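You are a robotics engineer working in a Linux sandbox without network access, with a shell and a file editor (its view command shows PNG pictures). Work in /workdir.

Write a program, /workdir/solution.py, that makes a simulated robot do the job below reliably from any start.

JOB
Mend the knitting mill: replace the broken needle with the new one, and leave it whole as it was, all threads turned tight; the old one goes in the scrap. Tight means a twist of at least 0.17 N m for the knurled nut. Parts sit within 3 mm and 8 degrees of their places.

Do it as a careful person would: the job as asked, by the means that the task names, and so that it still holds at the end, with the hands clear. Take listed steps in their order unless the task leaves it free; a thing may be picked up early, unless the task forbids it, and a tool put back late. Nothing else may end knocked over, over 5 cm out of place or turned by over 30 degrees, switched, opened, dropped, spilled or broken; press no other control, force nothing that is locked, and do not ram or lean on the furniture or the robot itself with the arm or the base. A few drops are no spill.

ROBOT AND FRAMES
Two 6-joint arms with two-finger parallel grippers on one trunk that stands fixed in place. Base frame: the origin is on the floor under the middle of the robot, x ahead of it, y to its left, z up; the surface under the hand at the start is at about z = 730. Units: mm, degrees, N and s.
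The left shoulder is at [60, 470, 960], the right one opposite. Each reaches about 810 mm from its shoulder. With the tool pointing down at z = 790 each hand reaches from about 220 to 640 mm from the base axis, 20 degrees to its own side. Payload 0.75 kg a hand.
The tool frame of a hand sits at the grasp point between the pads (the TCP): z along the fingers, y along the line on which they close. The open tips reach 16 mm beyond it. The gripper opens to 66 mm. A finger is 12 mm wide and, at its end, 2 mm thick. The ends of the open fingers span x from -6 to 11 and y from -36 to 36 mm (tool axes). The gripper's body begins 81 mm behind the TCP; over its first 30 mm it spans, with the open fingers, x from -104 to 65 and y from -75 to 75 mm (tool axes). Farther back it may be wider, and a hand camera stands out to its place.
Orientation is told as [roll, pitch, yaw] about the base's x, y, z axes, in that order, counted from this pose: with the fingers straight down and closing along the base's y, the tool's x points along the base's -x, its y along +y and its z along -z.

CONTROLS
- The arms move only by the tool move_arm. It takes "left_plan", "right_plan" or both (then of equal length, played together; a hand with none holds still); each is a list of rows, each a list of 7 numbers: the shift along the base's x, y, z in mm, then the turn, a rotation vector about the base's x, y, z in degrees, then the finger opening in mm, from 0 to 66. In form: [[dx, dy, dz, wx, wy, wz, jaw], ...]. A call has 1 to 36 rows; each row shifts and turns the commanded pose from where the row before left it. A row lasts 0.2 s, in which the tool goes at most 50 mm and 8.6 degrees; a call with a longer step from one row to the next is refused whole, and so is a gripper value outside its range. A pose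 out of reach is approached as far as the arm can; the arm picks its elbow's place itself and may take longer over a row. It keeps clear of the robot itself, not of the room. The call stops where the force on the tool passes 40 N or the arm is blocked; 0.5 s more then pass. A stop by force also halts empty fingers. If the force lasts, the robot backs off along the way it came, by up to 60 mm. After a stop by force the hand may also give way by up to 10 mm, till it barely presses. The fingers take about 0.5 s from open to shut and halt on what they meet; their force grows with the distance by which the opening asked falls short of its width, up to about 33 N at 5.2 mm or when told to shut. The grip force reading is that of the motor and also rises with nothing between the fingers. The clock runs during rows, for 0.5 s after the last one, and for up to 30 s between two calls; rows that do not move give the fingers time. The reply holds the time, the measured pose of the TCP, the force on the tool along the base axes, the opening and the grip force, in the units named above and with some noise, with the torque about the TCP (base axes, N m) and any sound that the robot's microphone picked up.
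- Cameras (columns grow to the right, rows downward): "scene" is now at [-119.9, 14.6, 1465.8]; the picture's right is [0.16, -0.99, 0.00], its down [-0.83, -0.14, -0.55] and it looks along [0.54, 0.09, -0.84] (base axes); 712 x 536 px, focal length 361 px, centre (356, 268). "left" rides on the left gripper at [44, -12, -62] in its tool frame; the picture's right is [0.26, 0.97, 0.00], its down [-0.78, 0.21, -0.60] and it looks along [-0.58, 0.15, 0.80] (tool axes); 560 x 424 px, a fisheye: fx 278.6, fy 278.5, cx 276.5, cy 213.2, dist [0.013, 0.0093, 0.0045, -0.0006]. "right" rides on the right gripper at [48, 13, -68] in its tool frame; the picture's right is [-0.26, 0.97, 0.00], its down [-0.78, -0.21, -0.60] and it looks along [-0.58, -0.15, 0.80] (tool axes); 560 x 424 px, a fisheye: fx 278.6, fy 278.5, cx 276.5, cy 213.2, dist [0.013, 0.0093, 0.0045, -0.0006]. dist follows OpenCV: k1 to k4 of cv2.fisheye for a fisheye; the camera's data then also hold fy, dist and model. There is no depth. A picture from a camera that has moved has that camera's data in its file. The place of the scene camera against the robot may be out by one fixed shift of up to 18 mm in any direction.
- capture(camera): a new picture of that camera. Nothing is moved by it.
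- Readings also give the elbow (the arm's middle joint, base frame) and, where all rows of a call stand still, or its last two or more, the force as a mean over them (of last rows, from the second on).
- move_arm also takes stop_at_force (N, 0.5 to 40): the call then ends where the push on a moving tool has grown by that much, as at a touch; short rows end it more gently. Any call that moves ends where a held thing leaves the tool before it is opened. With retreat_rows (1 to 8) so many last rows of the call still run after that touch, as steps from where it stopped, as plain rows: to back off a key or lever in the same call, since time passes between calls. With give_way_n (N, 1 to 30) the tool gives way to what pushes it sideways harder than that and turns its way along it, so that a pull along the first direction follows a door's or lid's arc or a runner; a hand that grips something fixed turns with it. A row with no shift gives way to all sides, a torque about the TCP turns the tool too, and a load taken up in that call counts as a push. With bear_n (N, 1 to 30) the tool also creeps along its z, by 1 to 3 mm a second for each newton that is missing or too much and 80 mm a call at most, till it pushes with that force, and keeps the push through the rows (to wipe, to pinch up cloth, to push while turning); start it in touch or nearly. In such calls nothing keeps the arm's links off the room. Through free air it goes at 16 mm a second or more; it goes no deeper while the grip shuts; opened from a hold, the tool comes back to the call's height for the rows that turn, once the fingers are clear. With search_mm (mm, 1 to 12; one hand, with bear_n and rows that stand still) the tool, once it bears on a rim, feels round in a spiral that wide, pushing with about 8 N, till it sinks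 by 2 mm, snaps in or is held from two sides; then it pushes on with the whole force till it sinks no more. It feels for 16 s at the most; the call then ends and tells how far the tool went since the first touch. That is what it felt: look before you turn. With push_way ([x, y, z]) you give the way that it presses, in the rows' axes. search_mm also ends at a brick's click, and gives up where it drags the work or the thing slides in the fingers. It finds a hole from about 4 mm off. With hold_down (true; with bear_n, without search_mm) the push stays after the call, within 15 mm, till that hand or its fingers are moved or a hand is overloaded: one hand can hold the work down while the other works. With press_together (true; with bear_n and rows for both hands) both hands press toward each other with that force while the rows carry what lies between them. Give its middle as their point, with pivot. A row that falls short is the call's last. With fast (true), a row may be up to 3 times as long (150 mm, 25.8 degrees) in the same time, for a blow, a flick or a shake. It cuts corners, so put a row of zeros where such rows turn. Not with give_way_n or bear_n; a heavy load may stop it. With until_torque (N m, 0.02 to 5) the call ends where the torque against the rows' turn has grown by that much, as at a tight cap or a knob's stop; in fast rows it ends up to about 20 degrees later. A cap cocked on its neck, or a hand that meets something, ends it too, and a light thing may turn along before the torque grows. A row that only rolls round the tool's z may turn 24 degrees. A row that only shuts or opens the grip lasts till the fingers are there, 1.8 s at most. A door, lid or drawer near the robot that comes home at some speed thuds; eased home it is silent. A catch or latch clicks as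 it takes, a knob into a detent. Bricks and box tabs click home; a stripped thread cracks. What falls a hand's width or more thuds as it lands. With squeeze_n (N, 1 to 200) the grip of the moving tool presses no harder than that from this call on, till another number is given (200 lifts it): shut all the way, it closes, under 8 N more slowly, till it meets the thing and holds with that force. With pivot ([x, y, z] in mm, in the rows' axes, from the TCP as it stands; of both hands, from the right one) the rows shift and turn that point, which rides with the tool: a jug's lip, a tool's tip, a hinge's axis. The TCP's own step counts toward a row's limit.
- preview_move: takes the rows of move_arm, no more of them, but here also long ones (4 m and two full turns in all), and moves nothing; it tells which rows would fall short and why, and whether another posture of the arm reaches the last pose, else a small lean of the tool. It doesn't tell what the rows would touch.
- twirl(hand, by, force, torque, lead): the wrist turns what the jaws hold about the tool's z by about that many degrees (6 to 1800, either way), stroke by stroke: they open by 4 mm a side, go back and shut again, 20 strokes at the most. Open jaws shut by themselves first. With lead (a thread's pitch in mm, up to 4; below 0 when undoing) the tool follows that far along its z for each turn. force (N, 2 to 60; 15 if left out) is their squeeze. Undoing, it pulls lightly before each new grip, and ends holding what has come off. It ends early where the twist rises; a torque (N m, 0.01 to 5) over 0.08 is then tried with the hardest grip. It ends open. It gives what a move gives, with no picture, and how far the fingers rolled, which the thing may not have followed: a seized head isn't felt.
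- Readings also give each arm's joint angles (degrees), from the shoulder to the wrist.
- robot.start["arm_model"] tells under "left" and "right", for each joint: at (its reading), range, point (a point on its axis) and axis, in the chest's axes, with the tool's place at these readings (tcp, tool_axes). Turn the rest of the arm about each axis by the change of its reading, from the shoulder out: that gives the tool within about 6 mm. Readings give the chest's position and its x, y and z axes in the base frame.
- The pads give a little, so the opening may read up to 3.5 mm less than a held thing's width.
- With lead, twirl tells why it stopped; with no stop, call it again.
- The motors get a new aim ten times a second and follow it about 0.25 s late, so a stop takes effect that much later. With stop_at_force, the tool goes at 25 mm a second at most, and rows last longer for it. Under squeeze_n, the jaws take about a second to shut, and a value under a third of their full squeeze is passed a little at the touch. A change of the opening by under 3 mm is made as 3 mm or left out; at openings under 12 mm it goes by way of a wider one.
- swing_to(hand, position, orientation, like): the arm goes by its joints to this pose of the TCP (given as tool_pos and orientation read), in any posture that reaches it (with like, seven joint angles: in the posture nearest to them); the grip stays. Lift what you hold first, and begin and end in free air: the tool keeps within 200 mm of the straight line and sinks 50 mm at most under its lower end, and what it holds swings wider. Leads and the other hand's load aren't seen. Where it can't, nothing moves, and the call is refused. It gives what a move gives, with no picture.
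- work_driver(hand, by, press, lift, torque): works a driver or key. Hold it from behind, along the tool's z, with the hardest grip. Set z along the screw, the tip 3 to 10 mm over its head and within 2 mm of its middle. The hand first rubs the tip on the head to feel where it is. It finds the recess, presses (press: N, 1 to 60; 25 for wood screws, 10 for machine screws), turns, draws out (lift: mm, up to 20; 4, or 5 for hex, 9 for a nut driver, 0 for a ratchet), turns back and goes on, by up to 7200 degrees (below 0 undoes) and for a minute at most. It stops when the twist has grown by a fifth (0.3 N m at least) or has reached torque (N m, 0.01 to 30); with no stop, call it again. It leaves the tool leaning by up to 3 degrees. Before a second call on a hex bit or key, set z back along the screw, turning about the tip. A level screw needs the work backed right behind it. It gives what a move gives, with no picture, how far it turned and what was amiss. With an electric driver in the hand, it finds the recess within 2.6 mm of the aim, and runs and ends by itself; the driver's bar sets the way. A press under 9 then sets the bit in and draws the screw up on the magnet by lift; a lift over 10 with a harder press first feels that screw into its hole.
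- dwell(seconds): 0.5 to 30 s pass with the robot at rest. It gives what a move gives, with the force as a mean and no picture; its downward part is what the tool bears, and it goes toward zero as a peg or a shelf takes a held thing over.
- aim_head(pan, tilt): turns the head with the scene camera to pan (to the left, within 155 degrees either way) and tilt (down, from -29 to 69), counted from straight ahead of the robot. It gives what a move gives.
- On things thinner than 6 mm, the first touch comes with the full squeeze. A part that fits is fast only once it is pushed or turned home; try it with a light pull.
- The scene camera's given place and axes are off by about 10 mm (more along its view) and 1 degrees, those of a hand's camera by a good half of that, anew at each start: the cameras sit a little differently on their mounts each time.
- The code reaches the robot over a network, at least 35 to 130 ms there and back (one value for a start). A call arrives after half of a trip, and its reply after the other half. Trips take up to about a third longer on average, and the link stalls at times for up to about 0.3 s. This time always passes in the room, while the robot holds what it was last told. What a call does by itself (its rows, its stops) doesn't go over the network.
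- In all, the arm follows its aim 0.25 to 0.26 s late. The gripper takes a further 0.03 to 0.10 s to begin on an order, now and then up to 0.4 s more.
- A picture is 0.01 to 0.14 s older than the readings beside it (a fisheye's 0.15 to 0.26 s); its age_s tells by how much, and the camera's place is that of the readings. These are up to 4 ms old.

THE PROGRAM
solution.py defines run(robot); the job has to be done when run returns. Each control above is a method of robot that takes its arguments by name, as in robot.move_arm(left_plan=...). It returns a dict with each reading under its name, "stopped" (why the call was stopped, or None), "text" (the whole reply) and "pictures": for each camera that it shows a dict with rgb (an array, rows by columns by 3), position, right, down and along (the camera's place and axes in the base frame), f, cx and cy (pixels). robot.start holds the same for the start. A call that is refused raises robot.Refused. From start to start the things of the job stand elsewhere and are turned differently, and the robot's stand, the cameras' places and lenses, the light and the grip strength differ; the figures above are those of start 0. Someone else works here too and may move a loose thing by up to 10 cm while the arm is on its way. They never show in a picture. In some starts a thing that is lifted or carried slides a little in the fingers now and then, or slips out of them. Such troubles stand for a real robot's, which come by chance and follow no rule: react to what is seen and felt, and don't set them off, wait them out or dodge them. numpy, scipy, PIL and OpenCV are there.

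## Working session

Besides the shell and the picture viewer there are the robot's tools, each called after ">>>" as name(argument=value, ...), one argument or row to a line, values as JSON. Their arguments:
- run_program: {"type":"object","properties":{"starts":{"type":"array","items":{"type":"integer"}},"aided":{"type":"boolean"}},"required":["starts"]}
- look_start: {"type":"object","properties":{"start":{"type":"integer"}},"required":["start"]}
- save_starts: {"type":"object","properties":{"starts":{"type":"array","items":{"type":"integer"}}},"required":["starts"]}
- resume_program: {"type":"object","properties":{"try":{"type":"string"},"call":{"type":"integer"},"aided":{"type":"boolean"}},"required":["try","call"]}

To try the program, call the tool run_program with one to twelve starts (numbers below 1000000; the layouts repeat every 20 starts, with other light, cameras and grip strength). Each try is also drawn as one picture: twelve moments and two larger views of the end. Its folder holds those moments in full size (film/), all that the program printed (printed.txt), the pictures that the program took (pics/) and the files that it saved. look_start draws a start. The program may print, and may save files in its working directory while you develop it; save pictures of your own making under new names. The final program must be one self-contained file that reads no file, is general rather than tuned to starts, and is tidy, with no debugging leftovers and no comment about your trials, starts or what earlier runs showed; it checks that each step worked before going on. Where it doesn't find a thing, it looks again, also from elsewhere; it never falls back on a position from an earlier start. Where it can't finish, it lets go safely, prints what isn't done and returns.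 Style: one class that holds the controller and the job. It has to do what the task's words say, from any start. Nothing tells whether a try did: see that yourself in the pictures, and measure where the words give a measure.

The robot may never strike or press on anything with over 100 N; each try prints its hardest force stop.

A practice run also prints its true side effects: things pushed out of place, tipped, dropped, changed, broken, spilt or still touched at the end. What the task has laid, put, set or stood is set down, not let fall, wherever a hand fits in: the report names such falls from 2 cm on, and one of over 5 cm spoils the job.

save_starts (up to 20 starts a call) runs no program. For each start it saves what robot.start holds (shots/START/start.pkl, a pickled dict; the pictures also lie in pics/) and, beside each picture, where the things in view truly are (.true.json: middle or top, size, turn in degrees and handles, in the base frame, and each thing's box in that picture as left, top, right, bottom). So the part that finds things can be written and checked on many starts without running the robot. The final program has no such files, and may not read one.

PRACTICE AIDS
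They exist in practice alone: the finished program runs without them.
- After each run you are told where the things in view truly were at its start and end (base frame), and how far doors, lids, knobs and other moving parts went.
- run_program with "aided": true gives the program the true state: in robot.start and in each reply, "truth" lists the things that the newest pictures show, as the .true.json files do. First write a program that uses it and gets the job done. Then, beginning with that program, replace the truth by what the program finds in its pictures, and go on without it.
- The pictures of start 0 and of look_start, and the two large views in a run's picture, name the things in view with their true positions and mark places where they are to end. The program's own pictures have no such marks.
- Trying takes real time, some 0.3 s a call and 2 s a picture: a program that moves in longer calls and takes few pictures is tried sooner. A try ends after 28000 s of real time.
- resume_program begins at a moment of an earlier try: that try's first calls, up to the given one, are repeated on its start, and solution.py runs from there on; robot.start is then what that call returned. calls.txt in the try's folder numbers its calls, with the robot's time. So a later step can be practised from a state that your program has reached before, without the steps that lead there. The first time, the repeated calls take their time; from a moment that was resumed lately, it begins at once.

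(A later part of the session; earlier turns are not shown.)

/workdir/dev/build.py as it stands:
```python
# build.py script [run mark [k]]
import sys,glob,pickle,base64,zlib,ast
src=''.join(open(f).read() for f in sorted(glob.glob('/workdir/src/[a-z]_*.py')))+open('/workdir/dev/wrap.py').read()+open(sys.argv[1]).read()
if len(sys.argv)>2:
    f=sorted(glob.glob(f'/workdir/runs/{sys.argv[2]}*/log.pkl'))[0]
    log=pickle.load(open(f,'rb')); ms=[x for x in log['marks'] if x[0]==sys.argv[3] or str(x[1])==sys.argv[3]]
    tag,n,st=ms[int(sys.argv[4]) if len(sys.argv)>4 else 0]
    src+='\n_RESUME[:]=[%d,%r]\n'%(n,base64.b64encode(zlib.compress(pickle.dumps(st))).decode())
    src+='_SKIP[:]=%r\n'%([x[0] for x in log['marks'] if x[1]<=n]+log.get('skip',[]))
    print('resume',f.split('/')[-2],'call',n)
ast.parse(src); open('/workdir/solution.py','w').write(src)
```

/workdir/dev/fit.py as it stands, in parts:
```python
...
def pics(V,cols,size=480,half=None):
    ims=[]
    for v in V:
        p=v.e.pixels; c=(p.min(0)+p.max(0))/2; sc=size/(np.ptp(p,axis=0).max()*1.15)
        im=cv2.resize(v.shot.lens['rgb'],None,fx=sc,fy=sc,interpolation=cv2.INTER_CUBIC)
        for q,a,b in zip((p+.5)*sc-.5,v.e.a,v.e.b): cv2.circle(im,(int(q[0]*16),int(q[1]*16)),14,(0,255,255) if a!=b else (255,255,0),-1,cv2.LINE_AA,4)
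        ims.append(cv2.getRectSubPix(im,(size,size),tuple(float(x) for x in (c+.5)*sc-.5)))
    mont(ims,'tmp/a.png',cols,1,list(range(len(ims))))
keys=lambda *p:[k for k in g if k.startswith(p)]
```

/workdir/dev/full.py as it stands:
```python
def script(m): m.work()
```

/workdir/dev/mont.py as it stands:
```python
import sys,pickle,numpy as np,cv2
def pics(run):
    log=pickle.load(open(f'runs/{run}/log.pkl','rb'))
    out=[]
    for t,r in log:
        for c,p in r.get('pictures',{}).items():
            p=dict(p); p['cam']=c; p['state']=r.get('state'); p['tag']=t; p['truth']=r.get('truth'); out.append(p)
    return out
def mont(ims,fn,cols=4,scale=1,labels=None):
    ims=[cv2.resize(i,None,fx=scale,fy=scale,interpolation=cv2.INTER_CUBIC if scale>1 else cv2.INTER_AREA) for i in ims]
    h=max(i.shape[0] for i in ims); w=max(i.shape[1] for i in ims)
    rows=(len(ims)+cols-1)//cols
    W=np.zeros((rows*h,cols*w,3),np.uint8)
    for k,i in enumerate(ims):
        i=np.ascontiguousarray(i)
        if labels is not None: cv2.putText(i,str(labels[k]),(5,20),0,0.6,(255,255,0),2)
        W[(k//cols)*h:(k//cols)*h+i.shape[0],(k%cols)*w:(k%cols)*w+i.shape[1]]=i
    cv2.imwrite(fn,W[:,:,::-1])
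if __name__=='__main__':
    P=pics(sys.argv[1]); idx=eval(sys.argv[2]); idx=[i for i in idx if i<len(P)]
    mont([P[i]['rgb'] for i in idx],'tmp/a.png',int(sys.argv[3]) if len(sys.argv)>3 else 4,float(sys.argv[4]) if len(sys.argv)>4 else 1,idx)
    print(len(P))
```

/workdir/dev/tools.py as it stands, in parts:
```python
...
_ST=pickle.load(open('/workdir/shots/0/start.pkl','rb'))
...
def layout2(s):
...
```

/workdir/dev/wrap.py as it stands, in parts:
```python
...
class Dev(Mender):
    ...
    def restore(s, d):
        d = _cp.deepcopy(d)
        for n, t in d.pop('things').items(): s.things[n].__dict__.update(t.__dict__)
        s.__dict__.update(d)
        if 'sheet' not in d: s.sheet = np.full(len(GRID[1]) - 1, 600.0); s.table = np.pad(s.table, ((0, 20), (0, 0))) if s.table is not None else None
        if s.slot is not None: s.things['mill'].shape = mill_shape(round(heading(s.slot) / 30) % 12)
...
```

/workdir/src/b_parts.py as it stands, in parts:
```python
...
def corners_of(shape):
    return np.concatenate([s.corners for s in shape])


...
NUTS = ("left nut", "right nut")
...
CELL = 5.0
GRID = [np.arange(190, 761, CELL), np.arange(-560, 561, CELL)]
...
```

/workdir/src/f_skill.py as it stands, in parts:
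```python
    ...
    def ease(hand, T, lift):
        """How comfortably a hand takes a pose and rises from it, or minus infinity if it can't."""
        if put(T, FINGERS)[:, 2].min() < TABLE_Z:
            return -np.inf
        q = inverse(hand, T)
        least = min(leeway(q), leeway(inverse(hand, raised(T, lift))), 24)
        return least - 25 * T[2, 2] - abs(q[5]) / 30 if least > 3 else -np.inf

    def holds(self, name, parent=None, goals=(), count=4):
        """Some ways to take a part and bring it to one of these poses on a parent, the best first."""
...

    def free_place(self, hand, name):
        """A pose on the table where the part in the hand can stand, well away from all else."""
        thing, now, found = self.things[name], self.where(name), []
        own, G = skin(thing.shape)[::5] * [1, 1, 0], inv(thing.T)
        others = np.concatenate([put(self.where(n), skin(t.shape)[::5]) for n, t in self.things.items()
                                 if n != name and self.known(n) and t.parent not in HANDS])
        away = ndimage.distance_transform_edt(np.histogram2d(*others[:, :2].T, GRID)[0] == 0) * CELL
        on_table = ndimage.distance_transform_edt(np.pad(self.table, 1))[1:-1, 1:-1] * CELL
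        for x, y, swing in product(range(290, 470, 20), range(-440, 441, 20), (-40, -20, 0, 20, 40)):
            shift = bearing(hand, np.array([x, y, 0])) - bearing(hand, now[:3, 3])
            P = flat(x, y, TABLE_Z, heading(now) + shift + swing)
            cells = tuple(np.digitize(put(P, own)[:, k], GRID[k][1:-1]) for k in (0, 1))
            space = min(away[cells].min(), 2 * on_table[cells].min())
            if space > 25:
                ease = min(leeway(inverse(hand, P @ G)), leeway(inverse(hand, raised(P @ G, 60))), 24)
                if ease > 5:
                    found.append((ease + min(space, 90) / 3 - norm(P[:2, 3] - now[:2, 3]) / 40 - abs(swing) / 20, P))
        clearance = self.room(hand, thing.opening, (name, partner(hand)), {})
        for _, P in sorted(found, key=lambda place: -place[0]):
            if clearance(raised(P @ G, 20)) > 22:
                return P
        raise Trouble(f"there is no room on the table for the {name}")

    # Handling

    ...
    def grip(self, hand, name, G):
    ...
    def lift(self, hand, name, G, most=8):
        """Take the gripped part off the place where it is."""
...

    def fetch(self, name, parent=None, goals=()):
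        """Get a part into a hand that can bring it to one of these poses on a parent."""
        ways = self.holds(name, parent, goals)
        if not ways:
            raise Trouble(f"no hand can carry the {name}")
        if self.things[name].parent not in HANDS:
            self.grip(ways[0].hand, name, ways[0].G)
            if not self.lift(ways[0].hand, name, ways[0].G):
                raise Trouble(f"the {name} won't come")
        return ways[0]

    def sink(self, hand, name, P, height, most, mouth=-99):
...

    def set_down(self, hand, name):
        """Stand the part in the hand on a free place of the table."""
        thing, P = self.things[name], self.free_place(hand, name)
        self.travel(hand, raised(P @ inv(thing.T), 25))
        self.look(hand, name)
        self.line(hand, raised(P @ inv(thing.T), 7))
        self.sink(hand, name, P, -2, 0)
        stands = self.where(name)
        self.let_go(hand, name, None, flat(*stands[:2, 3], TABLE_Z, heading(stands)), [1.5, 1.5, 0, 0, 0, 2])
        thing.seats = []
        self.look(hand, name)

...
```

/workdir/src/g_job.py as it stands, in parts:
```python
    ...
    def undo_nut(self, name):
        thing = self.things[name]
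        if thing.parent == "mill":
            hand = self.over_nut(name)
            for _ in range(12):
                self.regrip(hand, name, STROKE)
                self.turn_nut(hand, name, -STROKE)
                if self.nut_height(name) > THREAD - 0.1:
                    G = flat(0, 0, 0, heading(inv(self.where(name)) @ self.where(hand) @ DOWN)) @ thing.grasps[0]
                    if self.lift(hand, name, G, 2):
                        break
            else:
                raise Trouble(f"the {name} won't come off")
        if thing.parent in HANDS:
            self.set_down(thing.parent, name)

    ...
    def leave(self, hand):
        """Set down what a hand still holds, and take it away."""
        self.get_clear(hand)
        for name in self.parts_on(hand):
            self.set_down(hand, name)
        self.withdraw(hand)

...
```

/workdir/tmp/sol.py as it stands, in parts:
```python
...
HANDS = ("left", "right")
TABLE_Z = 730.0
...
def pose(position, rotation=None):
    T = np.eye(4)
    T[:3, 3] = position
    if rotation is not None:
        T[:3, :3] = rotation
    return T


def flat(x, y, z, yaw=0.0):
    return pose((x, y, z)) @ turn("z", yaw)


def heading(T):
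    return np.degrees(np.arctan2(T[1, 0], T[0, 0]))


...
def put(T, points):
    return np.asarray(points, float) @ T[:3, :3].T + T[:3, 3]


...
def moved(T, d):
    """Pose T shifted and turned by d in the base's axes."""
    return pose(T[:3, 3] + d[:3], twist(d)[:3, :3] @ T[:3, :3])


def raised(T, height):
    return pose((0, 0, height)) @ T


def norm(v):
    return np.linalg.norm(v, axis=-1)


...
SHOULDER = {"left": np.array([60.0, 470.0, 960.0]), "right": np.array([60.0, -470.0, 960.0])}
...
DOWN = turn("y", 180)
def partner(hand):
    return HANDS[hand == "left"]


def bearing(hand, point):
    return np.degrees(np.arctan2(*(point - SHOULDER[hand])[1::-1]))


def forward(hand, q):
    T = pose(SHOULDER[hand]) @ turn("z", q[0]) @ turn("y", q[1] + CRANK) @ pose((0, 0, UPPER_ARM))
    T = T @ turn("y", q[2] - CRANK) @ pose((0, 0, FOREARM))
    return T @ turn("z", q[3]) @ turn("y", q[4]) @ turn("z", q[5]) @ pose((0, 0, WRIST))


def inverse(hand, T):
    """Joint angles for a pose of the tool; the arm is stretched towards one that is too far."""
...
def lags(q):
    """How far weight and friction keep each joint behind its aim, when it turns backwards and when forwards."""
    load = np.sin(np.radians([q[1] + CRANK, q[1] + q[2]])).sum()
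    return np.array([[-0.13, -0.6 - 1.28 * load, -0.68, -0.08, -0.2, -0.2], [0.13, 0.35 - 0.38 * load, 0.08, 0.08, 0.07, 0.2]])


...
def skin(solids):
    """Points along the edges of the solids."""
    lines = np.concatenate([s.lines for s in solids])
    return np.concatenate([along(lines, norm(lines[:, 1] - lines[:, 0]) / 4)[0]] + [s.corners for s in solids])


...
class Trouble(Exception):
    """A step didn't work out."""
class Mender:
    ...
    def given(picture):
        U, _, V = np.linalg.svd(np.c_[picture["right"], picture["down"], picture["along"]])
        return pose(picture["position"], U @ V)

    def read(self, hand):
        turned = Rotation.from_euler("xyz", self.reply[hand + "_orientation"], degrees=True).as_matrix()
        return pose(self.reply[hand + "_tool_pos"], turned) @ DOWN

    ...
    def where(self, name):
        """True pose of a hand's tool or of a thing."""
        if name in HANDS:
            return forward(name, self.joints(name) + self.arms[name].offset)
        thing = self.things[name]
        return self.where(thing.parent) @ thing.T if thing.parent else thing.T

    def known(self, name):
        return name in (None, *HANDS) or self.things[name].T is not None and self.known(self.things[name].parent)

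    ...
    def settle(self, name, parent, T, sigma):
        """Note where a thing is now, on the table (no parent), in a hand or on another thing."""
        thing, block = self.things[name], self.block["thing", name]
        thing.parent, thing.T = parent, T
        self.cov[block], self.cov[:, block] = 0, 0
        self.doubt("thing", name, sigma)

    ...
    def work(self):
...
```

```bash
cd /workdir && cat > dev/mock.py <<'E'
import sys; sys.path.insert(0,'dev')
from tools import *
import tools, sol
class Fake:
    class Refused(Exception): pass
    def __init__(s):
        s.start=_ST=tools._ST; s.r={k:v for k,v in _ST.items() if k!='pictures'}; s.n=0
        s.cmd={h:pose(s.r[h+'_tool_pos'],Rotation.from_euler('xyz',s.r[h+'_orientation'],degrees=True).as_matrix())@DOWN for h in HANDS}; s.way={h:np.zeros(6) for h in HANDS}; s.q={h:inverse(h,s.cmd[h]) for h in HANDS}
    def out(s,h=None):
        s.r=dict(s.r); s.r['t']+=1; s.r['stopped']=None; s.r['text']=''; s.n+=1
        if h:
            a=inverse(h,s.cmd[h]); L=lags(a); s.q[h]=np.clip(s.q[h],a-L[1],a-L[0]); T=forward(h,s.q[h])
            s.r[h+'_tool_pos']=T[:3,3]; s.r[h+'_orientation']=Rotation.from_matrix((T@DOWN)[:3,:3]).as_euler('xyz',degrees=True)
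        return s.r
    def move_arm(s,**k):
        h='left' if 'left_plan' in k else 'right'; rows=np.array(k[h+'_plan']); assert 1<=len(rows)<=36
        for r in rows:
            assert norm(r[:3])<=50 and norm(r[3:6])<=24 and 0<=r[6]<=66; s.cmd[h]=moved(s.cmd[h],r[:6]); s.out(h); s.n-=1
        r=s.out(h); r[h+'_opening']=rows[-1][6]; return r
    def swing_to(s,hand,position,orientation,like):
        s.cmd[hand]=pose(position,Rotation.from_euler('xyz',orientation,degrees=True).as_matrix())@DOWN; return s.out(hand)
    def aim_head(s,pan,tilt): r=s.out(); r['head pan, tilt']=[pan,tilt]; return r
    def dwell(s,seconds): return s.out()
    def capture(s,camera): s.n+=1; return dict(pictures={camera:tools._ST['pictures'][camera]})
def mock(L,fail=()):
    truth=layout2(L); fail=list(fail)
    class M(Dev):
        def develop(s,camera,picture): return Record(camera=camera,lens=picture,given=s.given(picture),rgb=np.float32(picture['rgb']),likeness=None,maps={})
        def sight(s,shot,name):
            if fail and fail[0][0]==name and s.robot.n>=fail[0][1]: fail.pop(0); return False
            return True
        def measure(s,*a): return Record(share=1)
        def spot(s,shot,name,headings=()):
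            if name in ('mill','tray','stand'): s.settle(name,None,truth.things[name].T,np.ones(6))
            else: s.settle(name,None,flat(*s.things[name].last[:2],730,s.rng.uniform(0,360) if len(s.things[name].rests)>1 else 0)@s.things[name].rests[s.rng.integers(len(s.things[name].rests))],np.ones(6))
            return True
        def orange_slots(s,shot): return np.eye(12)[5]
        def map_table(s): s.table=truth.table
        def in_tray(s,shot): return True
        def holding(s,hand,name):
            if fail and fail[0][0]=='drop '+name and s.robot.n>=fail[0][1] and s.things[name].parent==hand:
                fail[0]=('gone',0); s.things[name].seats=[]; return False
            if fail and fail[0][0]=='gone': fail.pop(0); s.things[name].seats=[]; return False
            return True
        def wrist_torque(s,hand): return 0.4
        def save(s): pass
    m=M(Fake()); tools._LOG.clear(); t0=time.time(); m.work(); print('layout',L,'calls',m.robot.n,'cpu',round(time.time()-t0)); return m
if __name__=='__main__':
    for a in sys.argv[1:]:
        a=eval(a); a=a if isinstance(a,tuple) else (a,)
        mock(a[0],a[1:]); print('\n'.join(l[:200] for l in tools._LOG if 'TROUBLE' in l))
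E
timeout 550 python dev/mock.py 0 "2,('mill',40),('left nut',100),('ring',300)" 2>&1 | tail -30
```

```text
The mill is mended.
layout 0 calls 362 cpu 8

turn_guide_aside: the mill isn't where it was
undo_nut: the left nut isn't where it was
take_ring_off: there is no room on the table for the ring
Traceback (most recent call last):
  File "/workdir/dev/mock.py", line 51, in <module>
    mock(a[0],a[1:]); print('\n'.join(l[:200] for l in tools._LOG if 'TROUBLE' in l))
    ~~~~^^^^^^^^^^^^
  File "/workdir/dev/mock.py", line 47, in mock
    m=M(Fake()); tools._LOG.clear(); t0=time.time(); m.work(); print('layout',L,'calls',m.robot.n,'cpu',round(time.time()-t0)); return m
                                                     ~~~~~~^^
  File "/workdir/tmp/sol.py", line 1494, in work
    while steps and self.attempt(*steps[0]):
                    ~~~~~~~~~~~~^^^^^^^^^^^
  File "<string>", line 83, in attempt
  File "/workdir/tmp/sol.py", line 1476, in attempt
    step(name)
    ~~~~^^^^^^
  File "<string>", line 79, in wrapped
  File "/workdir/tmp/sol.py", line 1383, in take_ring_off
    self.set_down(self.fetch(name).hand, name)
                  ~~~~~~~~~~^^^^^^
  File "/workdir/tmp/sol.py", line 1093, in fetch
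    ways = self.holds(name, parent, goals)
  File "/workdir/tmp/sol.py", line 958, in holds
    space = min(clearance(T @ pose((0, 0, -back))) for T in tools for back in (0, 15))
ValueError: min() iterable argument is empty
```

```bash
cd /workdir && sed -i 's/space = min(clearance(T @ pose((0, 0, -back))) for T in tools for back in (0, 15))/space = min((clearance(T @ pose((0, 0, -back))) for T in tools for back in (0, 15)), default=5)/' src/f_skill.py && (timeout 550 python dev/mock.py 1 2 3 4 5 6 7 8 9 > tmp/m1.txt 2>&1 & timeout 550 python dev/mock.py 10 11 12 14 15 16 18 13 17 19 > tmp/m2.txt 2>&1; wait); cat tmp/m1.txt tmp/m2.txt | grep -v "^$" | grep -v "Not done" | grep -v TROUBLE | uniq -c | cut -c1-150
```

```text
      1 The mill is mended.
      1 layout 1 calls 362 cpu 8
      1 The mill is mended.
      1 layout 2 calls 359 cpu 8
      1 The mill is mended.
      1 layout 3 calls 362 cpu 8
      1 take_ring_off: there is no room on the table for the ring
      1 The mill is mended.
      1 layout 4 calls 364 cpu 9
      1 The mill is mended.
      1 layout 5 calls 361 cpu 8
      1 The mill is mended.
      1 layout 6 calls 361 cpu 7
      1 The mill is mended.
      1 layout 7 calls 362 cpu 7
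      1 The mill is mended.
      1 layout 8 calls 361 cpu 8
      1 The mill is mended.
      1 layout 9 calls 362 cpu 7
      1 The mill is mended.
      1 layout 10 calls 362 cpu 8
      1 The mill is mended.
      1 layout 11 calls 362 cpu 8
      5 take_ring_off: there is no room on the table for the ring
      1 leave: there is no room on the table for the ring
      1 layout 12 calls 166 cpu 5
      1 The mill is mended.
      1 layout 14 calls 362 cpu 8
      1 The mill is mended.
      1 layout 15 calls 360 cpu 8
      1 The mill is mended.
      1 layout 16 calls 360 cpu 7
      1 The mill is mended.
      1 layout 18 calls 362 cpu 7
      1 The mill is mended.
      1 layout 13 calls 361 cpu 8
      5 scrap_needle: no hand can carry the old needle
      1 layout 17 calls 187 cpu 6
      5 take_ring_off: there is no room on the table for the ring
      1 leave: there is no room on the table for the ring
      1 layout 19 calls 167 cpu 5
```

```bash
cd /workdir && cat > dev/t16.py <<'E'
import sys; sys.path.insert(0,'dev')
from mock import *
def plan(m,extra=()):
    im=np.zeros((600,1140,3),np.uint8)
    px=lambda p:(int(570-p[1]),int(770-p[0]))
    for i,j in np.argwhere(m.table): cv2.rectangle(im,px((GRID[0][i],GRID[1][j])),px((GRID[0][i+1],GRID[1][j+1])),(40,80,50),-1)
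    for n,t in m.things.items():
        if m.known(n):
            for p in put(m.where(n),skin(t.shape)): cv2.circle(im,px(p),1,(255,255,255) if t.parent not in HANDS else (255,100,100),-1)
    for h in HANDS: cv2.circle(im,px(SHOULDER[h]),600,(120,120,0),1)
    return im
if __name__=='__main__':
    ims=[]
    for L in (12,19,4,2):
        m=mock(L); st=[x for x in m.marks if x[0] in('take_ring_off ring')][0][2]; m.restore(st); ims.append(plan(m))
    mont(ims,'tmp/a.png',2,0.6,[12,19,4,2])
E
python dev/t16.py | grep layout
```

```text
layout 12 calls 166 cpu 4
layout 19 calls 167 cpu 4
layout 4 calls 364 cpu 8
layout 2 calls 359 cpu 8
```

View /workdir/tmp/a.png

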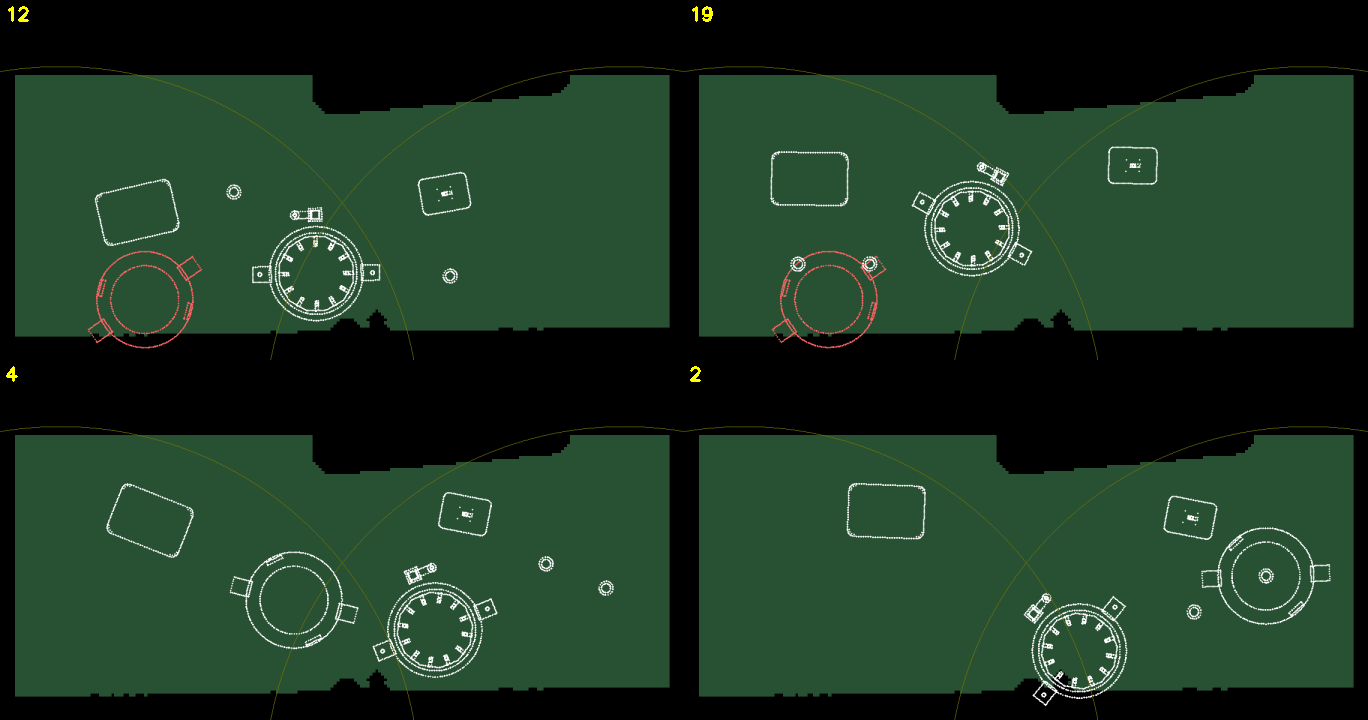

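```bash
cd /workdir && python - <<'E'
p='src/f_skill.py'; s=open(p).read()
i=s.index('    def free_place('); j=s.index('    # Handling')
s=s[:i]+'''    def footprint(self, name, T):
        points, middle = skin(self.things[name].shape)[::5], corners_of(self.things[name].shape).mean(0)
        return put(T, np.r_[points, (points[::3] + middle) / 2, [middle]])[:, :2]

    def elbow_room(self, name, spared=()):
        """A function that tells how far a part at a pose keeps from all else on the table and from the table's ends."""
        others = [self.footprint(n, self.where(n)) for n, thing in self.things.items()
                  if n != name and self.known(n) and thing.parent not in HANDS]
        away = ndimage.distance_transform_edt(np.histogram2d(*np.concatenate(others + list(spared)).T, GRID)[0] == 0)
        away = CELL * np.minimum(away, 3 * ndimage.distance_transform_edt(np.pad(self.table, 1))[1:-1, 1:-1])
        own = np.c_[self.footprint(name, np.eye(4)), np.zeros(len(self.footprint(name, np.eye(4))))]
        return lambda T: away[tuple(np.digitize(put(T, own)[:, k], GRID[k][1:-1]) for k in (0, 1))].min()

    def parking(self, name):
        """A way to take an upright part and to stand it on the table, well away from all else and from the ring's place."""
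        thing, now = self.things[name], self.where(name)
        room = self.elbow_room(name, [self.footprint("ring", self.parking("ring").goal)] if name in NUTS else [])
        for way in self.holds(name, count=12):
            clearance, found = self.room(way.hand, thing.opening, (name, partner(way.hand)), {}), []
            for x, y, swing in product(range(280, 541, 20), range(-500, 501, 20), (-40, -20, 0, 20, 40)):
                shift = bearing(way.hand, np.array([x, y, 0])) - bearing(way.hand, now[:3, 3])
                P = flat(x, y, TABLE_Z, heading(now) + shift + swing)
                if room(P) > 20:
                    merit = self.ease(way.hand, P @ way.G, 60) + min(room(P), 70) / 2.5 - norm(P[:2, 3] - now[:2, 3]) / 40
                    found += [(merit, P)] * int(merit > -np.inf)
            for _, way.goal in sorted(found, key=lambda place: -place[0]):
                if clearance(raised(way.goal @ way.G, 20)) > 22:
                    return way
        raise Trouble(f"there is no room on the table for the {name}")

'''+s[j:]
s=s.replace('''        if not ways:
            raise Trouble(f"no hand can carry the {name}")
        if self.things[name].parent not in HANDS:
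            self.grip(ways[0].hand, name, ways[0].G)
            if not self.lift(ways[0].hand, name, ways[0].G):
                raise Trouble(f"the {name} won't come")
        return ways[0]
''','''        if not ways:
            raise Trouble(f"no hand can carry the {name}")
        self.pick_up(name, ways[0])
        return ways[0]
''')
s=s.replace('''    def fetch(self,''','''    def pick_up(self, name, way):
        if self.things[name].parent not in HANDS:
            self.grip(way.hand, name, way.G)
            if not self.lift(way.hand, name, way.G):
                raise Trouble(f"the {name} won't come")

    def fetch(self,''')
s=s.replace('''    def set_down(self, hand, name):
        """Stand the part in the hand on a free place of the table."""
        thing, P = self.things[name], self.free_place(hand, name)
''','''    def park(self, name):
        """Stand a part on a free place of the table."""
        thing, way = self.things[name], self.parking(name)
        hand, P = way.hand, way.goal
        self.pick_up(name, way)
''')
open(p,'w').write(s)
p='src/g_job.py'; s=open(p).read()
s=s.replace("self.set_down(thing.parent, name)","self.park(name)").replace("self.set_down(self.fetch(name).hand, name)","self.park(name)").replace("self.set_down(hand, name)","self.park(name)")
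open(p,'w').write(s)
E
(timeout 550 python dev/mock.py 0 1 2 3 4 5 6 7 8 9 > tmp/m1.txt 2>&1 & timeout 550 python dev/mock.py 10 11 12 14 15 16 18 13 17 19 > tmp/m2.txt 2>&1; wait); cat tmp/m1.txt tmp/m2.txt | grep -v "^$" | grep -v "Not done" | grep -v TROUBLE | grep -v mended| uniq -c | cut -c1-150;  python dev/t16.py | grep layout
```

```text
      1 layout 0 calls 360 cpu 8
      1 layout 1 calls 361 cpu 8
      1 layout 2 calls 360 cpu 8
      1 layout 3 calls 360 cpu 7
      1 layout 4 calls 359 cpu 8
      1 layout 5 calls 360 cpu 7
      1 layout 6 calls 360 cpu 7
      1 layout 7 calls 360 cpu 7
      1 layout 8 calls 361 cpu 7
      1 layout 9 calls 362 cpu 7
      1 layout 10 calls 362 cpu 8
      1 layout 11 calls 362 cpu 8
      1 layout 12 calls 362 cpu 7
      1 layout 14 calls 360 cpu 7
      1 layout 15 calls 360 cpu 7
      1 layout 16 calls 362 cpu 7
      1 layout 18 calls 361 cpu 7
      1 layout 13 calls 361 cpu 8
      5 scrap_needle: no hand can carry the old needle
      1 layout 17 calls 186 cpu 6
      5 fit_needle: no hand can carry the new needle
      1 layout 19 calls 217 cpu 6
layout 12 calls 362 cpu 7
layout 19 calls 217 cpu 7
layout 4 calls 359 cpu 9
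layout 2 calls 360 cpu 9
```

View /workdir/tmp/a.png

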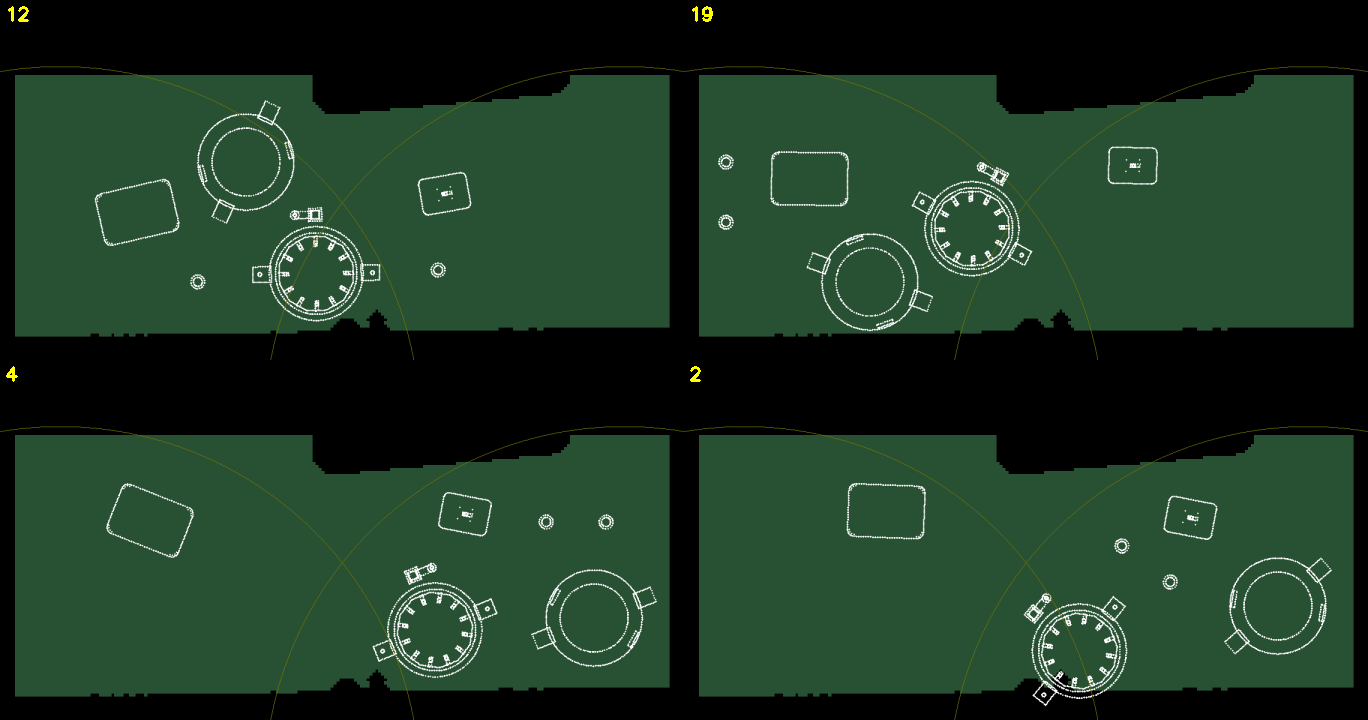

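```bash
cd /workdir && python - <<'E'
p='src/f_skill.py'; s=open(p).read()
s=s.replace('''        room = self.elbow_room(name, [self.footprint("ring", self.parking("ring").goal)] if name in NUTS else [])
''','''        ring_follows = name in NUTS and self.things["ring"].parent == "mill"
        room = self.elbow_room(name, [self.footprint("ring", self.parking("ring").goal)] if ring_follows else [])
''')
open(p,'w').write(s)
E
python dev/mock.py 0 && python dev/build.py dev/full.py
```

```text
The mill is mended.
layout 0 calls 360 cpu 7
```

>>> run_program(
  starts=[1,2,5,8],
  aided=true,
)

```text
start 1: the program ran to its end; ended at 578 s after 318 calls; force stops 0; side effects: none; picture: runs/028_start1/film.png
truly, at the start (base frame, mm): knitting mill middle [342.0, 52.0, 779.0], turned -108.0 degrees; needle middle [323.0, 1.0, 816.0], turned -108.0 degrees; needle middle [351.0, 0.0, 816.0], turned -78.0 degrees; needle middle [375.0, 13.0, 816.0], turned -48.0 degrees; needle middle [390.0, 37.0, 816.0], turned -18.0 degrees; needle middle [392.0, 65.0, 816.0], turned 12.0 degrees; needle middle [379.0, 89.0, 816.0], turned 42.0 degrees; needle middle [355.0, 104.0, 816.0], turned 72.0 degrees; needle middle [327.0, 106.0, 816.0], turned 102.0 degrees; needle middle [475.0, -201.0, 774.0], turned -118.0 degrees; needle middle [287.0, 69.0, 816.0], turned 162.0 degrees; needle middle [286.0, 41.0, 816.0], turned -168.0 degrees; needle middle [299.0, 16.0, 816.0], turned -138.0 degrees; needle ring middle [339.0, 53.0, 828.0], turned -108.0 degrees; yarn guide middle [417.0, 28.0, 825.0], turned -108.0 degrees; knurled nut middle [367.0, 143.0, 830.0], turned -108.0 degrees
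truly, at the end (base frame, mm): knitting mill middle [346.0, 54.0, 779.0], turned -105.0 degrees; needle middle [328.0, 3.0, 816.0], turned -106.0 degrees; needle middle [356.0, 3.0, 816.0], turned -75.0 degrees; needle middle [381.0, 16.0, 816.0], turned -45.0 degrees; needle middle [395.0, 40.0, 816.0], turned -15.0 degrees; needle middle [395.0, 68.0, 816.0], turned 15.0 degrees; needle middle [381.0, 92.0, 816.0], turned 45.0 degrees; needle middle [357.0, 106.0, 816.0], turned 75.0 degrees; needle middle [312.0, 428.0, 732.0], turned 90.0 degrees; needle middle [305.0, 93.0, 816.0], turned 135.0 degrees; needle middle [291.0, 69.0, 816.0], turned 165.0 degrees; needle middle [291.0, 41.0, 816.0], turned -165.0 degrees; needle middle [305.0, 17.0, 816.0], turned -135.0 degrees; needle ring middle [343.0, 54.0, 828.0], turned -105.0 degrees; yarn guide middle [442.0, 44.0, 826.0], turned 165.0 degrees; knurled nut middle [297.0, 219.0, 741.0], turned 17.0 degrees
do_up_nut: the left nut isn't where it was
do_up_nut: no hand can carry the left nut
do_up_nut: no hand can carry the left nut
do_up_nut: no hand can carry the left nut
do_up_nut: no hand can carry the left nut
Not done: do up nut (left nut)
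Not done: do up nut (right nut)
Not done: fit guide (guide)
Not done: press guide (guide)

start 2: the program ran to its end; ended at 894 s after 468 calls; force stops 0; side effects: none; picture: runs/028_start2/film.png
truly, at the start (base frame, mm): knitting mill middle [287.0, -87.0, 779.0], turned -39.0 degrees; needle middle [327.0, -124.0, 816.0], turned -39.0 degrees; needle middle [338.0, -98.0, 816.0], turned -9.0 degrees; needle middle [336.0, -70.0, 816.0], turned 21.0 degrees; needle middle [320.0, -48.0, 816.0], turned 51.0 degrees; needle middle [294.0, -36.0, 816.0], turned 81.0 degrees; needle middle [266.0, -39.0, 816.0], turned 111.0 degrees; needle middle [244.0, -55.0, 816.0], turned 141.0 degrees; needle middle [232.0, -80.0, 816.0], turned 171.0 degrees; needle middle [507.0, -274.0, 774.0], turned -101.0 degrees; needle middle [251.0, -131.0, 816.0], turned -129.0 degrees; needle middle [276.0, -143.0, 816.0], turned -99.0 degrees; needle middle [304.0, -140.0, 816.0], turned -69.0 degrees; needle ring middle [285.0, -89.0, 828.0], turned -39.0 degrees; yarn guide middle [337.0, -26.0, 825.0], turned -39.0 degrees; knurled nut middle [213.0, -30.0, 830.0], turned -39.0 degrees
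truly, at the end (base frame, mm): knitting mill middle [284.0, -84.0, 779.0], turned -44.0 degrees; needle middle [320.0, -124.0, 816.0], turned -44.0 degrees; needle middle [333.0, -100.0, 816.0], turned -14.0 degrees; needle middle [333.0, -72.0, 816.0], turned 16.0 degrees; needle middle [319.0, -48.0, 816.0], turned 46.0 degrees; needle middle [295.0, -34.0, 816.0], turned 76.0 degrees; needle middle [267.0, -34.0, 816.0], turned 106.0 degrees; needle middle [243.0, -49.0, 816.0], turned 136.0 degrees; needle middle [229.0, -73.0, 816.0], turned 166.0 degrees; needle middle [229.0, -101.0, 816.0], turned -164.0 degrees; needle middle [244.0, -125.0, 816.0], turned -134.0 degrees; needle middle [268.0, -139.0, 816.0], turned -104.0 degrees; needle middle [296.0, -138.0, 816.0], turned -74.0 degrees; needle ring middle [281.0, -86.0, 828.0], turned -44.0 degrees; yarn guide middle [362.0, -28.0, 826.0], turned 46.0 degrees; knurled nut middle [214.0, -21.0, 830.0], turned 149.0 degrees
take_ring_off: the ring isn't where it was
scrap_needle: the old needle isn't where it was
fit_needle: the new needle isn't where it was
fit_ring: the right arm was stopped on its way
do_up_nut: the mill isn't where it was
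do_up_nut: the mill isn't where it was
do_up_nut: the mill isn't where it was
do_up_nut: the mill isn't where it was
do_up_nut: the mill isn't where it was
Not done: do up nut (right nut)
Not done: fit guide (guide)
Not done: press guide (guide)

start 5: the program ran to its end; ended at 790 s after 406 calls; force stops 0; side effects: none; picture: runs/028_start5/film.png
truly, at the start (base frame, mm): knitting mill middle [310.0, -34.0, 779.0], turned -97.0 degrees; needle middle [299.0, -87.0, 816.0], turned -97.0 degrees; needle middle [327.0, -84.0, 816.0], turned -67.0 degrees; needle middle [349.0, -67.0, 816.0], turned -37.0 degrees; needle middle [360.0, -41.0, 816.0], turned -7.0 degrees; needle middle [356.0, -13.0, 816.0], turned 23.0 degrees; needle middle [339.0, 9.0, 816.0], turned 53.0 degrees; needle middle [314.0, 20.0, 816.0], turned 83.0 degrees; needle middle [286.0, 16.0, 816.0], turned 113.0 degrees; needle middle [482.0, -296.0, 774.0], turned -83.0 degrees; needle middle [253.0, -27.0, 816.0], turned 173.0 degrees; needle middle [257.0, -55.0, 816.0], turned -157.0 degrees; needle middle [274.0, -77.0, 816.0], turned -127.0 degrees; needle ring middle [307.0, -34.0, 828.0], turned -97.0 degrees; yarn guide middle [387.0, -44.0, 825.0], turned -97.0 degrees; knurled nut middle [319.0, 59.0, 830.0], turned -97.0 degrees
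truly, at the end (base frame, mm): knitting mill middle [308.0, -24.0, 779.0], turned -121.0 degrees; needle middle [278.0, -68.0, 816.0], turned -121.0 degrees; needle middle [305.0, -76.0, 816.0], turned -91.0 degrees; needle middle [332.0, -69.0, 816.0], turned -61.0 degrees; needle middle [351.0, -49.0, 816.0], turned -31.0 degrees; needle middle [359.0, -22.0, 816.0], turned -1.0 degrees; needle middle [311.0, -33.0, 732.0], turned -83.0 degrees; needle middle [332.0, 24.0, 816.0], turned 59.0 degrees; needle middle [306.0, 32.0, 816.0], turned 89.0 degrees; needle middle [278.0, 25.0, 816.0], turned 119.0 degrees; needle middle [258.0, 5.0, 816.0], turned 149.0 degrees; needle middle [251.0, -22.0, 816.0], turned 179.0 degrees; needle middle [258.0, -49.0, 816.0], turned -151.0 degrees; needle ring middle [304.0, -23.0, 828.0], turned -121.0 degrees; yarn guide middle [398.0, -58.0, 826.0], turned 149.0 degrees; knurled nut middle [353.0, 59.0, 830.0], turned -13.0 degrees
undo_nut: the left nut isn't where it was
take_ring_off: the right hand has no clear way
do_up_nut: the mill has moved
do_up_nut: the mill isn't where it was
do_up_nut: the mill isn't where it was
do_up_nut: the mill isn't where it was
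do_up_nut: the mill isn't where it was
Not done: do up nut (left nut)
Not done: do up nut (right nut)
Not done: fit guide (guide)
Not done: press guide (guide)

start 8: the program ran to its end; ended at 296 s after 102 calls; force stops 0; side effects: none; picture: runs/028_start8/film.png
truly, at the start (base frame, mm): knitting mill middle [330.0, 10.0, 779.0], turned -63.0 degrees; needle middle [352.0, -39.0, 816.0], turned -63.0 degrees; needle middle [373.0, -21.0, 816.0], turned -33.0 degrees; needle middle [381.0, 6.0, 816.0], turned -3.0 degrees; needle middle [375.0, 33.0, 816.0], turned 27.0 degrees; needle middle [357.0, 54.0, 816.0], turned 57.0 degrees; needle middle [330.0, 63.0, 816.0], turned 87.0 degrees; needle middle [303.0, 57.0, 816.0], turned 117.0 degrees; needle middle [282.0, 38.0, 816.0], turned 147.0 degrees; needle middle [453.0, -194.0, 774.0], turned -89.0 degrees; needle middle [279.0, -16.0, 816.0], turned -153.0 degrees; needle middle [298.0, -37.0, 816.0], turned -123.0 degrees; needle middle [324.0, -45.0, 816.0], turned -93.0 degrees; needle ring middle [327.0, 9.0, 828.0], turned -63.0 degrees; yarn guide middle [400.0, 46.0, 825.0], turned -63.0 degrees; knurled nut middle [285.0, 92.0, 830.0], turned -63.0 degrees
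truly, at the end (base frame, mm): knitting mill middle [330.0, 10.0, 779.0], turned -63.0 degrees; needle middle [352.0, -40.0, 816.0], turned -63.0 degrees; needle middle [373.0, -21.0, 816.0], turned -35.0 degrees; needle middle [381.0, 6.0, 816.0], turned -3.0 degrees; needle middle [375.0, 33.0, 816.0], turned 27.0 degrees; needle middle [357.0, 54.0, 816.0], turned 57.0 degrees; needle middle [330.0, 63.0, 816.0], turned 87.0 degrees; needle middle [303.0, 57.0, 816.0], turned 117.0 degrees; needle middle [282.0, 38.0, 816.0], turned 147.0 degrees; needle middle [453.0, -194.0, 774.0], turned -89.0 degrees; needle middle [279.0, -16.0, 816.0], turned -153.0 degrees; needle middle [298.0, -37.0, 816.0], turned -123.0 degrees; needle middle [324.0, -45.0, 816.0], turned -93.0 degrees; needle ring middle [327.0, 9.0, 828.0], turned -63.0 degrees; yarn guide middle [400.0, 46.0, 825.0], turned -63.0 degrees; knurled nut middle [285.0, 92.0, 830.0], turned -63.0 degrees
turn_guide_aside: the mill isn't where it was
turn_guide_aside: the mill isn't where it was
turn_guide_aside: the mill isn't where it was
turn_guide_aside: the mill isn't where it was
turn_guide_aside: the mill isn't where it was
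Not done: turn guide aside (guide)
Not done: undo nut (left nut)
Not done: undo nut (right nut)
Not done: take ring off (ring)
Not done: scrap needle (old needle)
Not done: fit needle (new needle)
Not done: fit ring (ring)
Not done: do up nut (left nut)
Not done: do up nut (right nut)
Not done: fit guide (guide)
Not done: press guide (guide)
```

```bash
cd /workdir; for s in 1 2 5 8; do tail -1 runs/028_start$s/notes.txt | cut -c1-100; ls -l --time-style=full-iso runs/028_start$s/log.pkl; done; cat runs/028_start8/notes.txt | cut -c1-170 | head -60
```

```text
317  884 == mark do_up_nut left nut t 573.5
-rw-r--r-- 1 agent agent 32006293 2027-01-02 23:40:33.986187199 +0000 runs/028_start1/log.pkl
464 1253 == mark do_up_nut right nut t 879.6
-rw-r--r-- 1 agent agent 53210629 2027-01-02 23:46:50.302203072 +0000 runs/028_start2/log.pkl
403 1130 == mark do_up_nut left nut t 778.9
-rw-r--r-- 1 agent agent 43187097 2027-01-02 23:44:44.394197761 +0000 runs/028_start5/log.pkl
 96  657 == mark turn_guide_aside guide t 274.1
-rw-r--r-- 1 agent agent 15055860 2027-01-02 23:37:55.730180524 +0000 runs/028_start8/log.pkl
  1    1 pic 0 left left True 0.91 0.63 [-3.3 -8.3  6.7  0.3 -0.1  0.1]
  2    3 pic 1 right right True 0.94 0.61 [-4.2  3.4  1.4 -0.5 -0.1 -0.5]
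  9   11 pic 2 scene spot mill True [348.  13. 730.  -0.   0.  28.]
  9   11 pic 2 scene spot tray True [476. 286. 730.  -0.  -0.  59.]
  9   11 pic 2 scene spot stand True [ 481. -184.  730.   -0.   -0.   92.]
 11   16 pic 3 left left True 0.77 0.56 [-0. -0. -0.  0.  0.  0.]
 11   16 pic 3 left mill True 0.76 0.64 [-16.   10.7  -1.7   1.1  -1.1  -1.7]
 13   20 pic 4 left left True 0.91 0.75 [-0.  0.  0.  0.  0.  0.]
 13   20 pic 4 left mill True 0.86 0.76 [-0.2  0.3 -0.   0.1 -0.1 -0. ]
 16   27 pic 5 right right True 0.83 0.76 [-0. -0. -0. -0. -0. -0.]
 16   28 pic 5 right mill True 0.83 0.69 [-11.6 -10.6  -0.3  -2.2  -0.3   2.2]
 18   32 pic 6 right right True 0.67 0.74 [-0.   0.   0.1 -0.   0.  -0. ]
 18   32 pic 6 right mill True 0.8 0.73 [-0.6 -0.2  0.2  0.1  0.1 -0.1]
 20   36 == mark survey old needle t 44.9
 22   43 pic 8 right mill True 0.69 0.56 [ 0.2  2.3  0.   0.1 -0.2  0.3]
 24   48   press right 0 [ 49.8 -47.6  94.8] [2.8, 1.0, 7.4]
 25   54   press right 11 [ 49.  -48.4  94.4] [6.0, 7.6, 30.0]
 25   54 grip left guide [  0.   0.  54.  13.  -0. 180.] [-46.  49.  54.  -8.  79. 108.]
 27   88 pic 9 left mill False 0.42 0.36 [-0. -0. -0. -0. -0.  0.]
 27   88 TROUBLE Trouble("the mill isn't where it was") ['turn_guide_aside', 'grip', 'grip', 'close_in', 'look']
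 27   88 == mark trouble t 64.4
 34  154 pic 10 scene mill True 0.87 0.81 [-0.3  0.   0.5 -0.   0.  -0. ]
 34  154 pic 10 scene tray True 0.82 0.99 [ 0.6 -0.3 -0.7  0.   0.1  0.1]
 34  154 pic 10 scene stand True 0.82 0.85 [-0.  -0.1 -0.2  0.  -0.   0.2]
 36  159 pic 11 left mill True 0.84 0.77 [ 0.4  0.3 -0.1  0.  -0.  -0. ]
 36  159 pic 11 left guide True 0.88 0.89 [ 0.1  0.1 -0.6  0.4 -0.1 -0.3]
 36  159 == mark recovered t 91.8
 39  169 pic 12 right mill True 0.69 0.54 [ 0.2  0.3 -0.2  0.  -0.  -0. ]
 41  174   press right 0 [ 49.  -47.5  95.2] [-2.9, -1.8, 7.3]
 42  181   press right 11 [ 46.7 -49.   94.6] [7.7, 8.5, 29.1]
 42  181 grip left guide [  0.   0.  54.  13.  -0. 180.] [-46.  49.  54.  -8.  80. 108.]
 44  219 pic 13 left mill False 0.43 0.36 [-0.  0. -0. -0.  0. -0.]
 44  219 TROUBLE Trouble("the mill isn't where it was") ['turn_guide_aside', 'grip', 'grip', 'close_in', 'look']
 44  219 == mark trouble t 116.8
 51  295 pic 14 scene mill True 0.87 0.76 [-0.2  0.   0.3 -0.  -0.   0. ]
 51  296 pic 14 scene tray True 0.9 0.99 [ 0.3 -0.2 -0.4  0.   0.1 -0.1]
 51  296 pic 14 scene stand True 0.8 0.85 [-0.  -0.1 -0.2  0.  -0.   0.1]
 53  300 pic 15 left mill True 0.81 0.74 [-0.2 -0.1  0.  -0.   0.   0. ]
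 53  300 pic 15 left guide True 0.9 0.86 [ 0.1  0.   0.2 -0.  -0.2 -0.1]
 53  300 == mark recovered t 144.4
 56  310 pic 16 right mill True 0.68 0.7 [-0.2 -0.1 -0.2  0.   0.   0.1]
 59  315   press right 0 [ 49.3 -48.   94.8] [-3.4, -4.6, 5.8]
 60  322   press right 11 [ 48.5 -47.8  94. ] [5.9, 8.3, 25.8]
 60  322 grip left guide [  0.   0.  54.  13.  -0. 180.] [-47.  49.  54.  -7.  80. 108.]
 62  359 pic 17 left mill False 0.42 0.36 [-0.  0.  0. -0.  0. -0.]
 62  359 TROUBLE Trouble("the mill isn't where it was") ['turn_guide_aside', 'grip', 'grip', 'close_in', 'look']
 62  359 == mark trouble t 169.7
 69  440 pic 18 scene mill True 0.89 0.75 [-0.3  0.   0.3 -0.   0.  -0.1]
 69  440 pic 18 scene tray True 0.84 0.99 [ 0.2 -0.1 -0.3  0.   0.  -0. ]
 69  440 pic 18 scene stand True 0.8 0.85 [-0.  -0.1 -0.1  0.  -0.   0.1]
 71  444 pic 19 left mill True 0.84 0.76 [ 0.2 -0.3  0.  -0.  -0.  -0. ]
 71  444 pic 19 left guide True 0.85 0.86 [ 0.1 -0.1 -0.  -0.1 -0.  -0.2]
 71  444 == mark recovered t 196.4
 74  457 pic 20 right mill True 0.69 0.56 [ 0.4  0.2  0.4  0.  -0.1 -0.1]
 76  462   press right 0 [ 50.7 -47.7  95. ] [2.6, 0.5, 6.9]
 77  469   press right 11 [ 49.5 -48.8  94.6] [12.6, 11.8, 28.1]
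 77  469 grip left guide [  0.   0.  54.  13.  -0. 180.] [-47.  49.  54.  -7.  80. 108.]
 79  510 pic 21 left mill False 0.42 0.34 [-0.  0.  0.  0.  0.  0.]
 79  510 TROUBLE Trouble("the mill isn't where it was") ['turn_guide_aside', 'grip', 'grip', 'close_in', 'look']
 79  510 == mark trouble t 221.4
```

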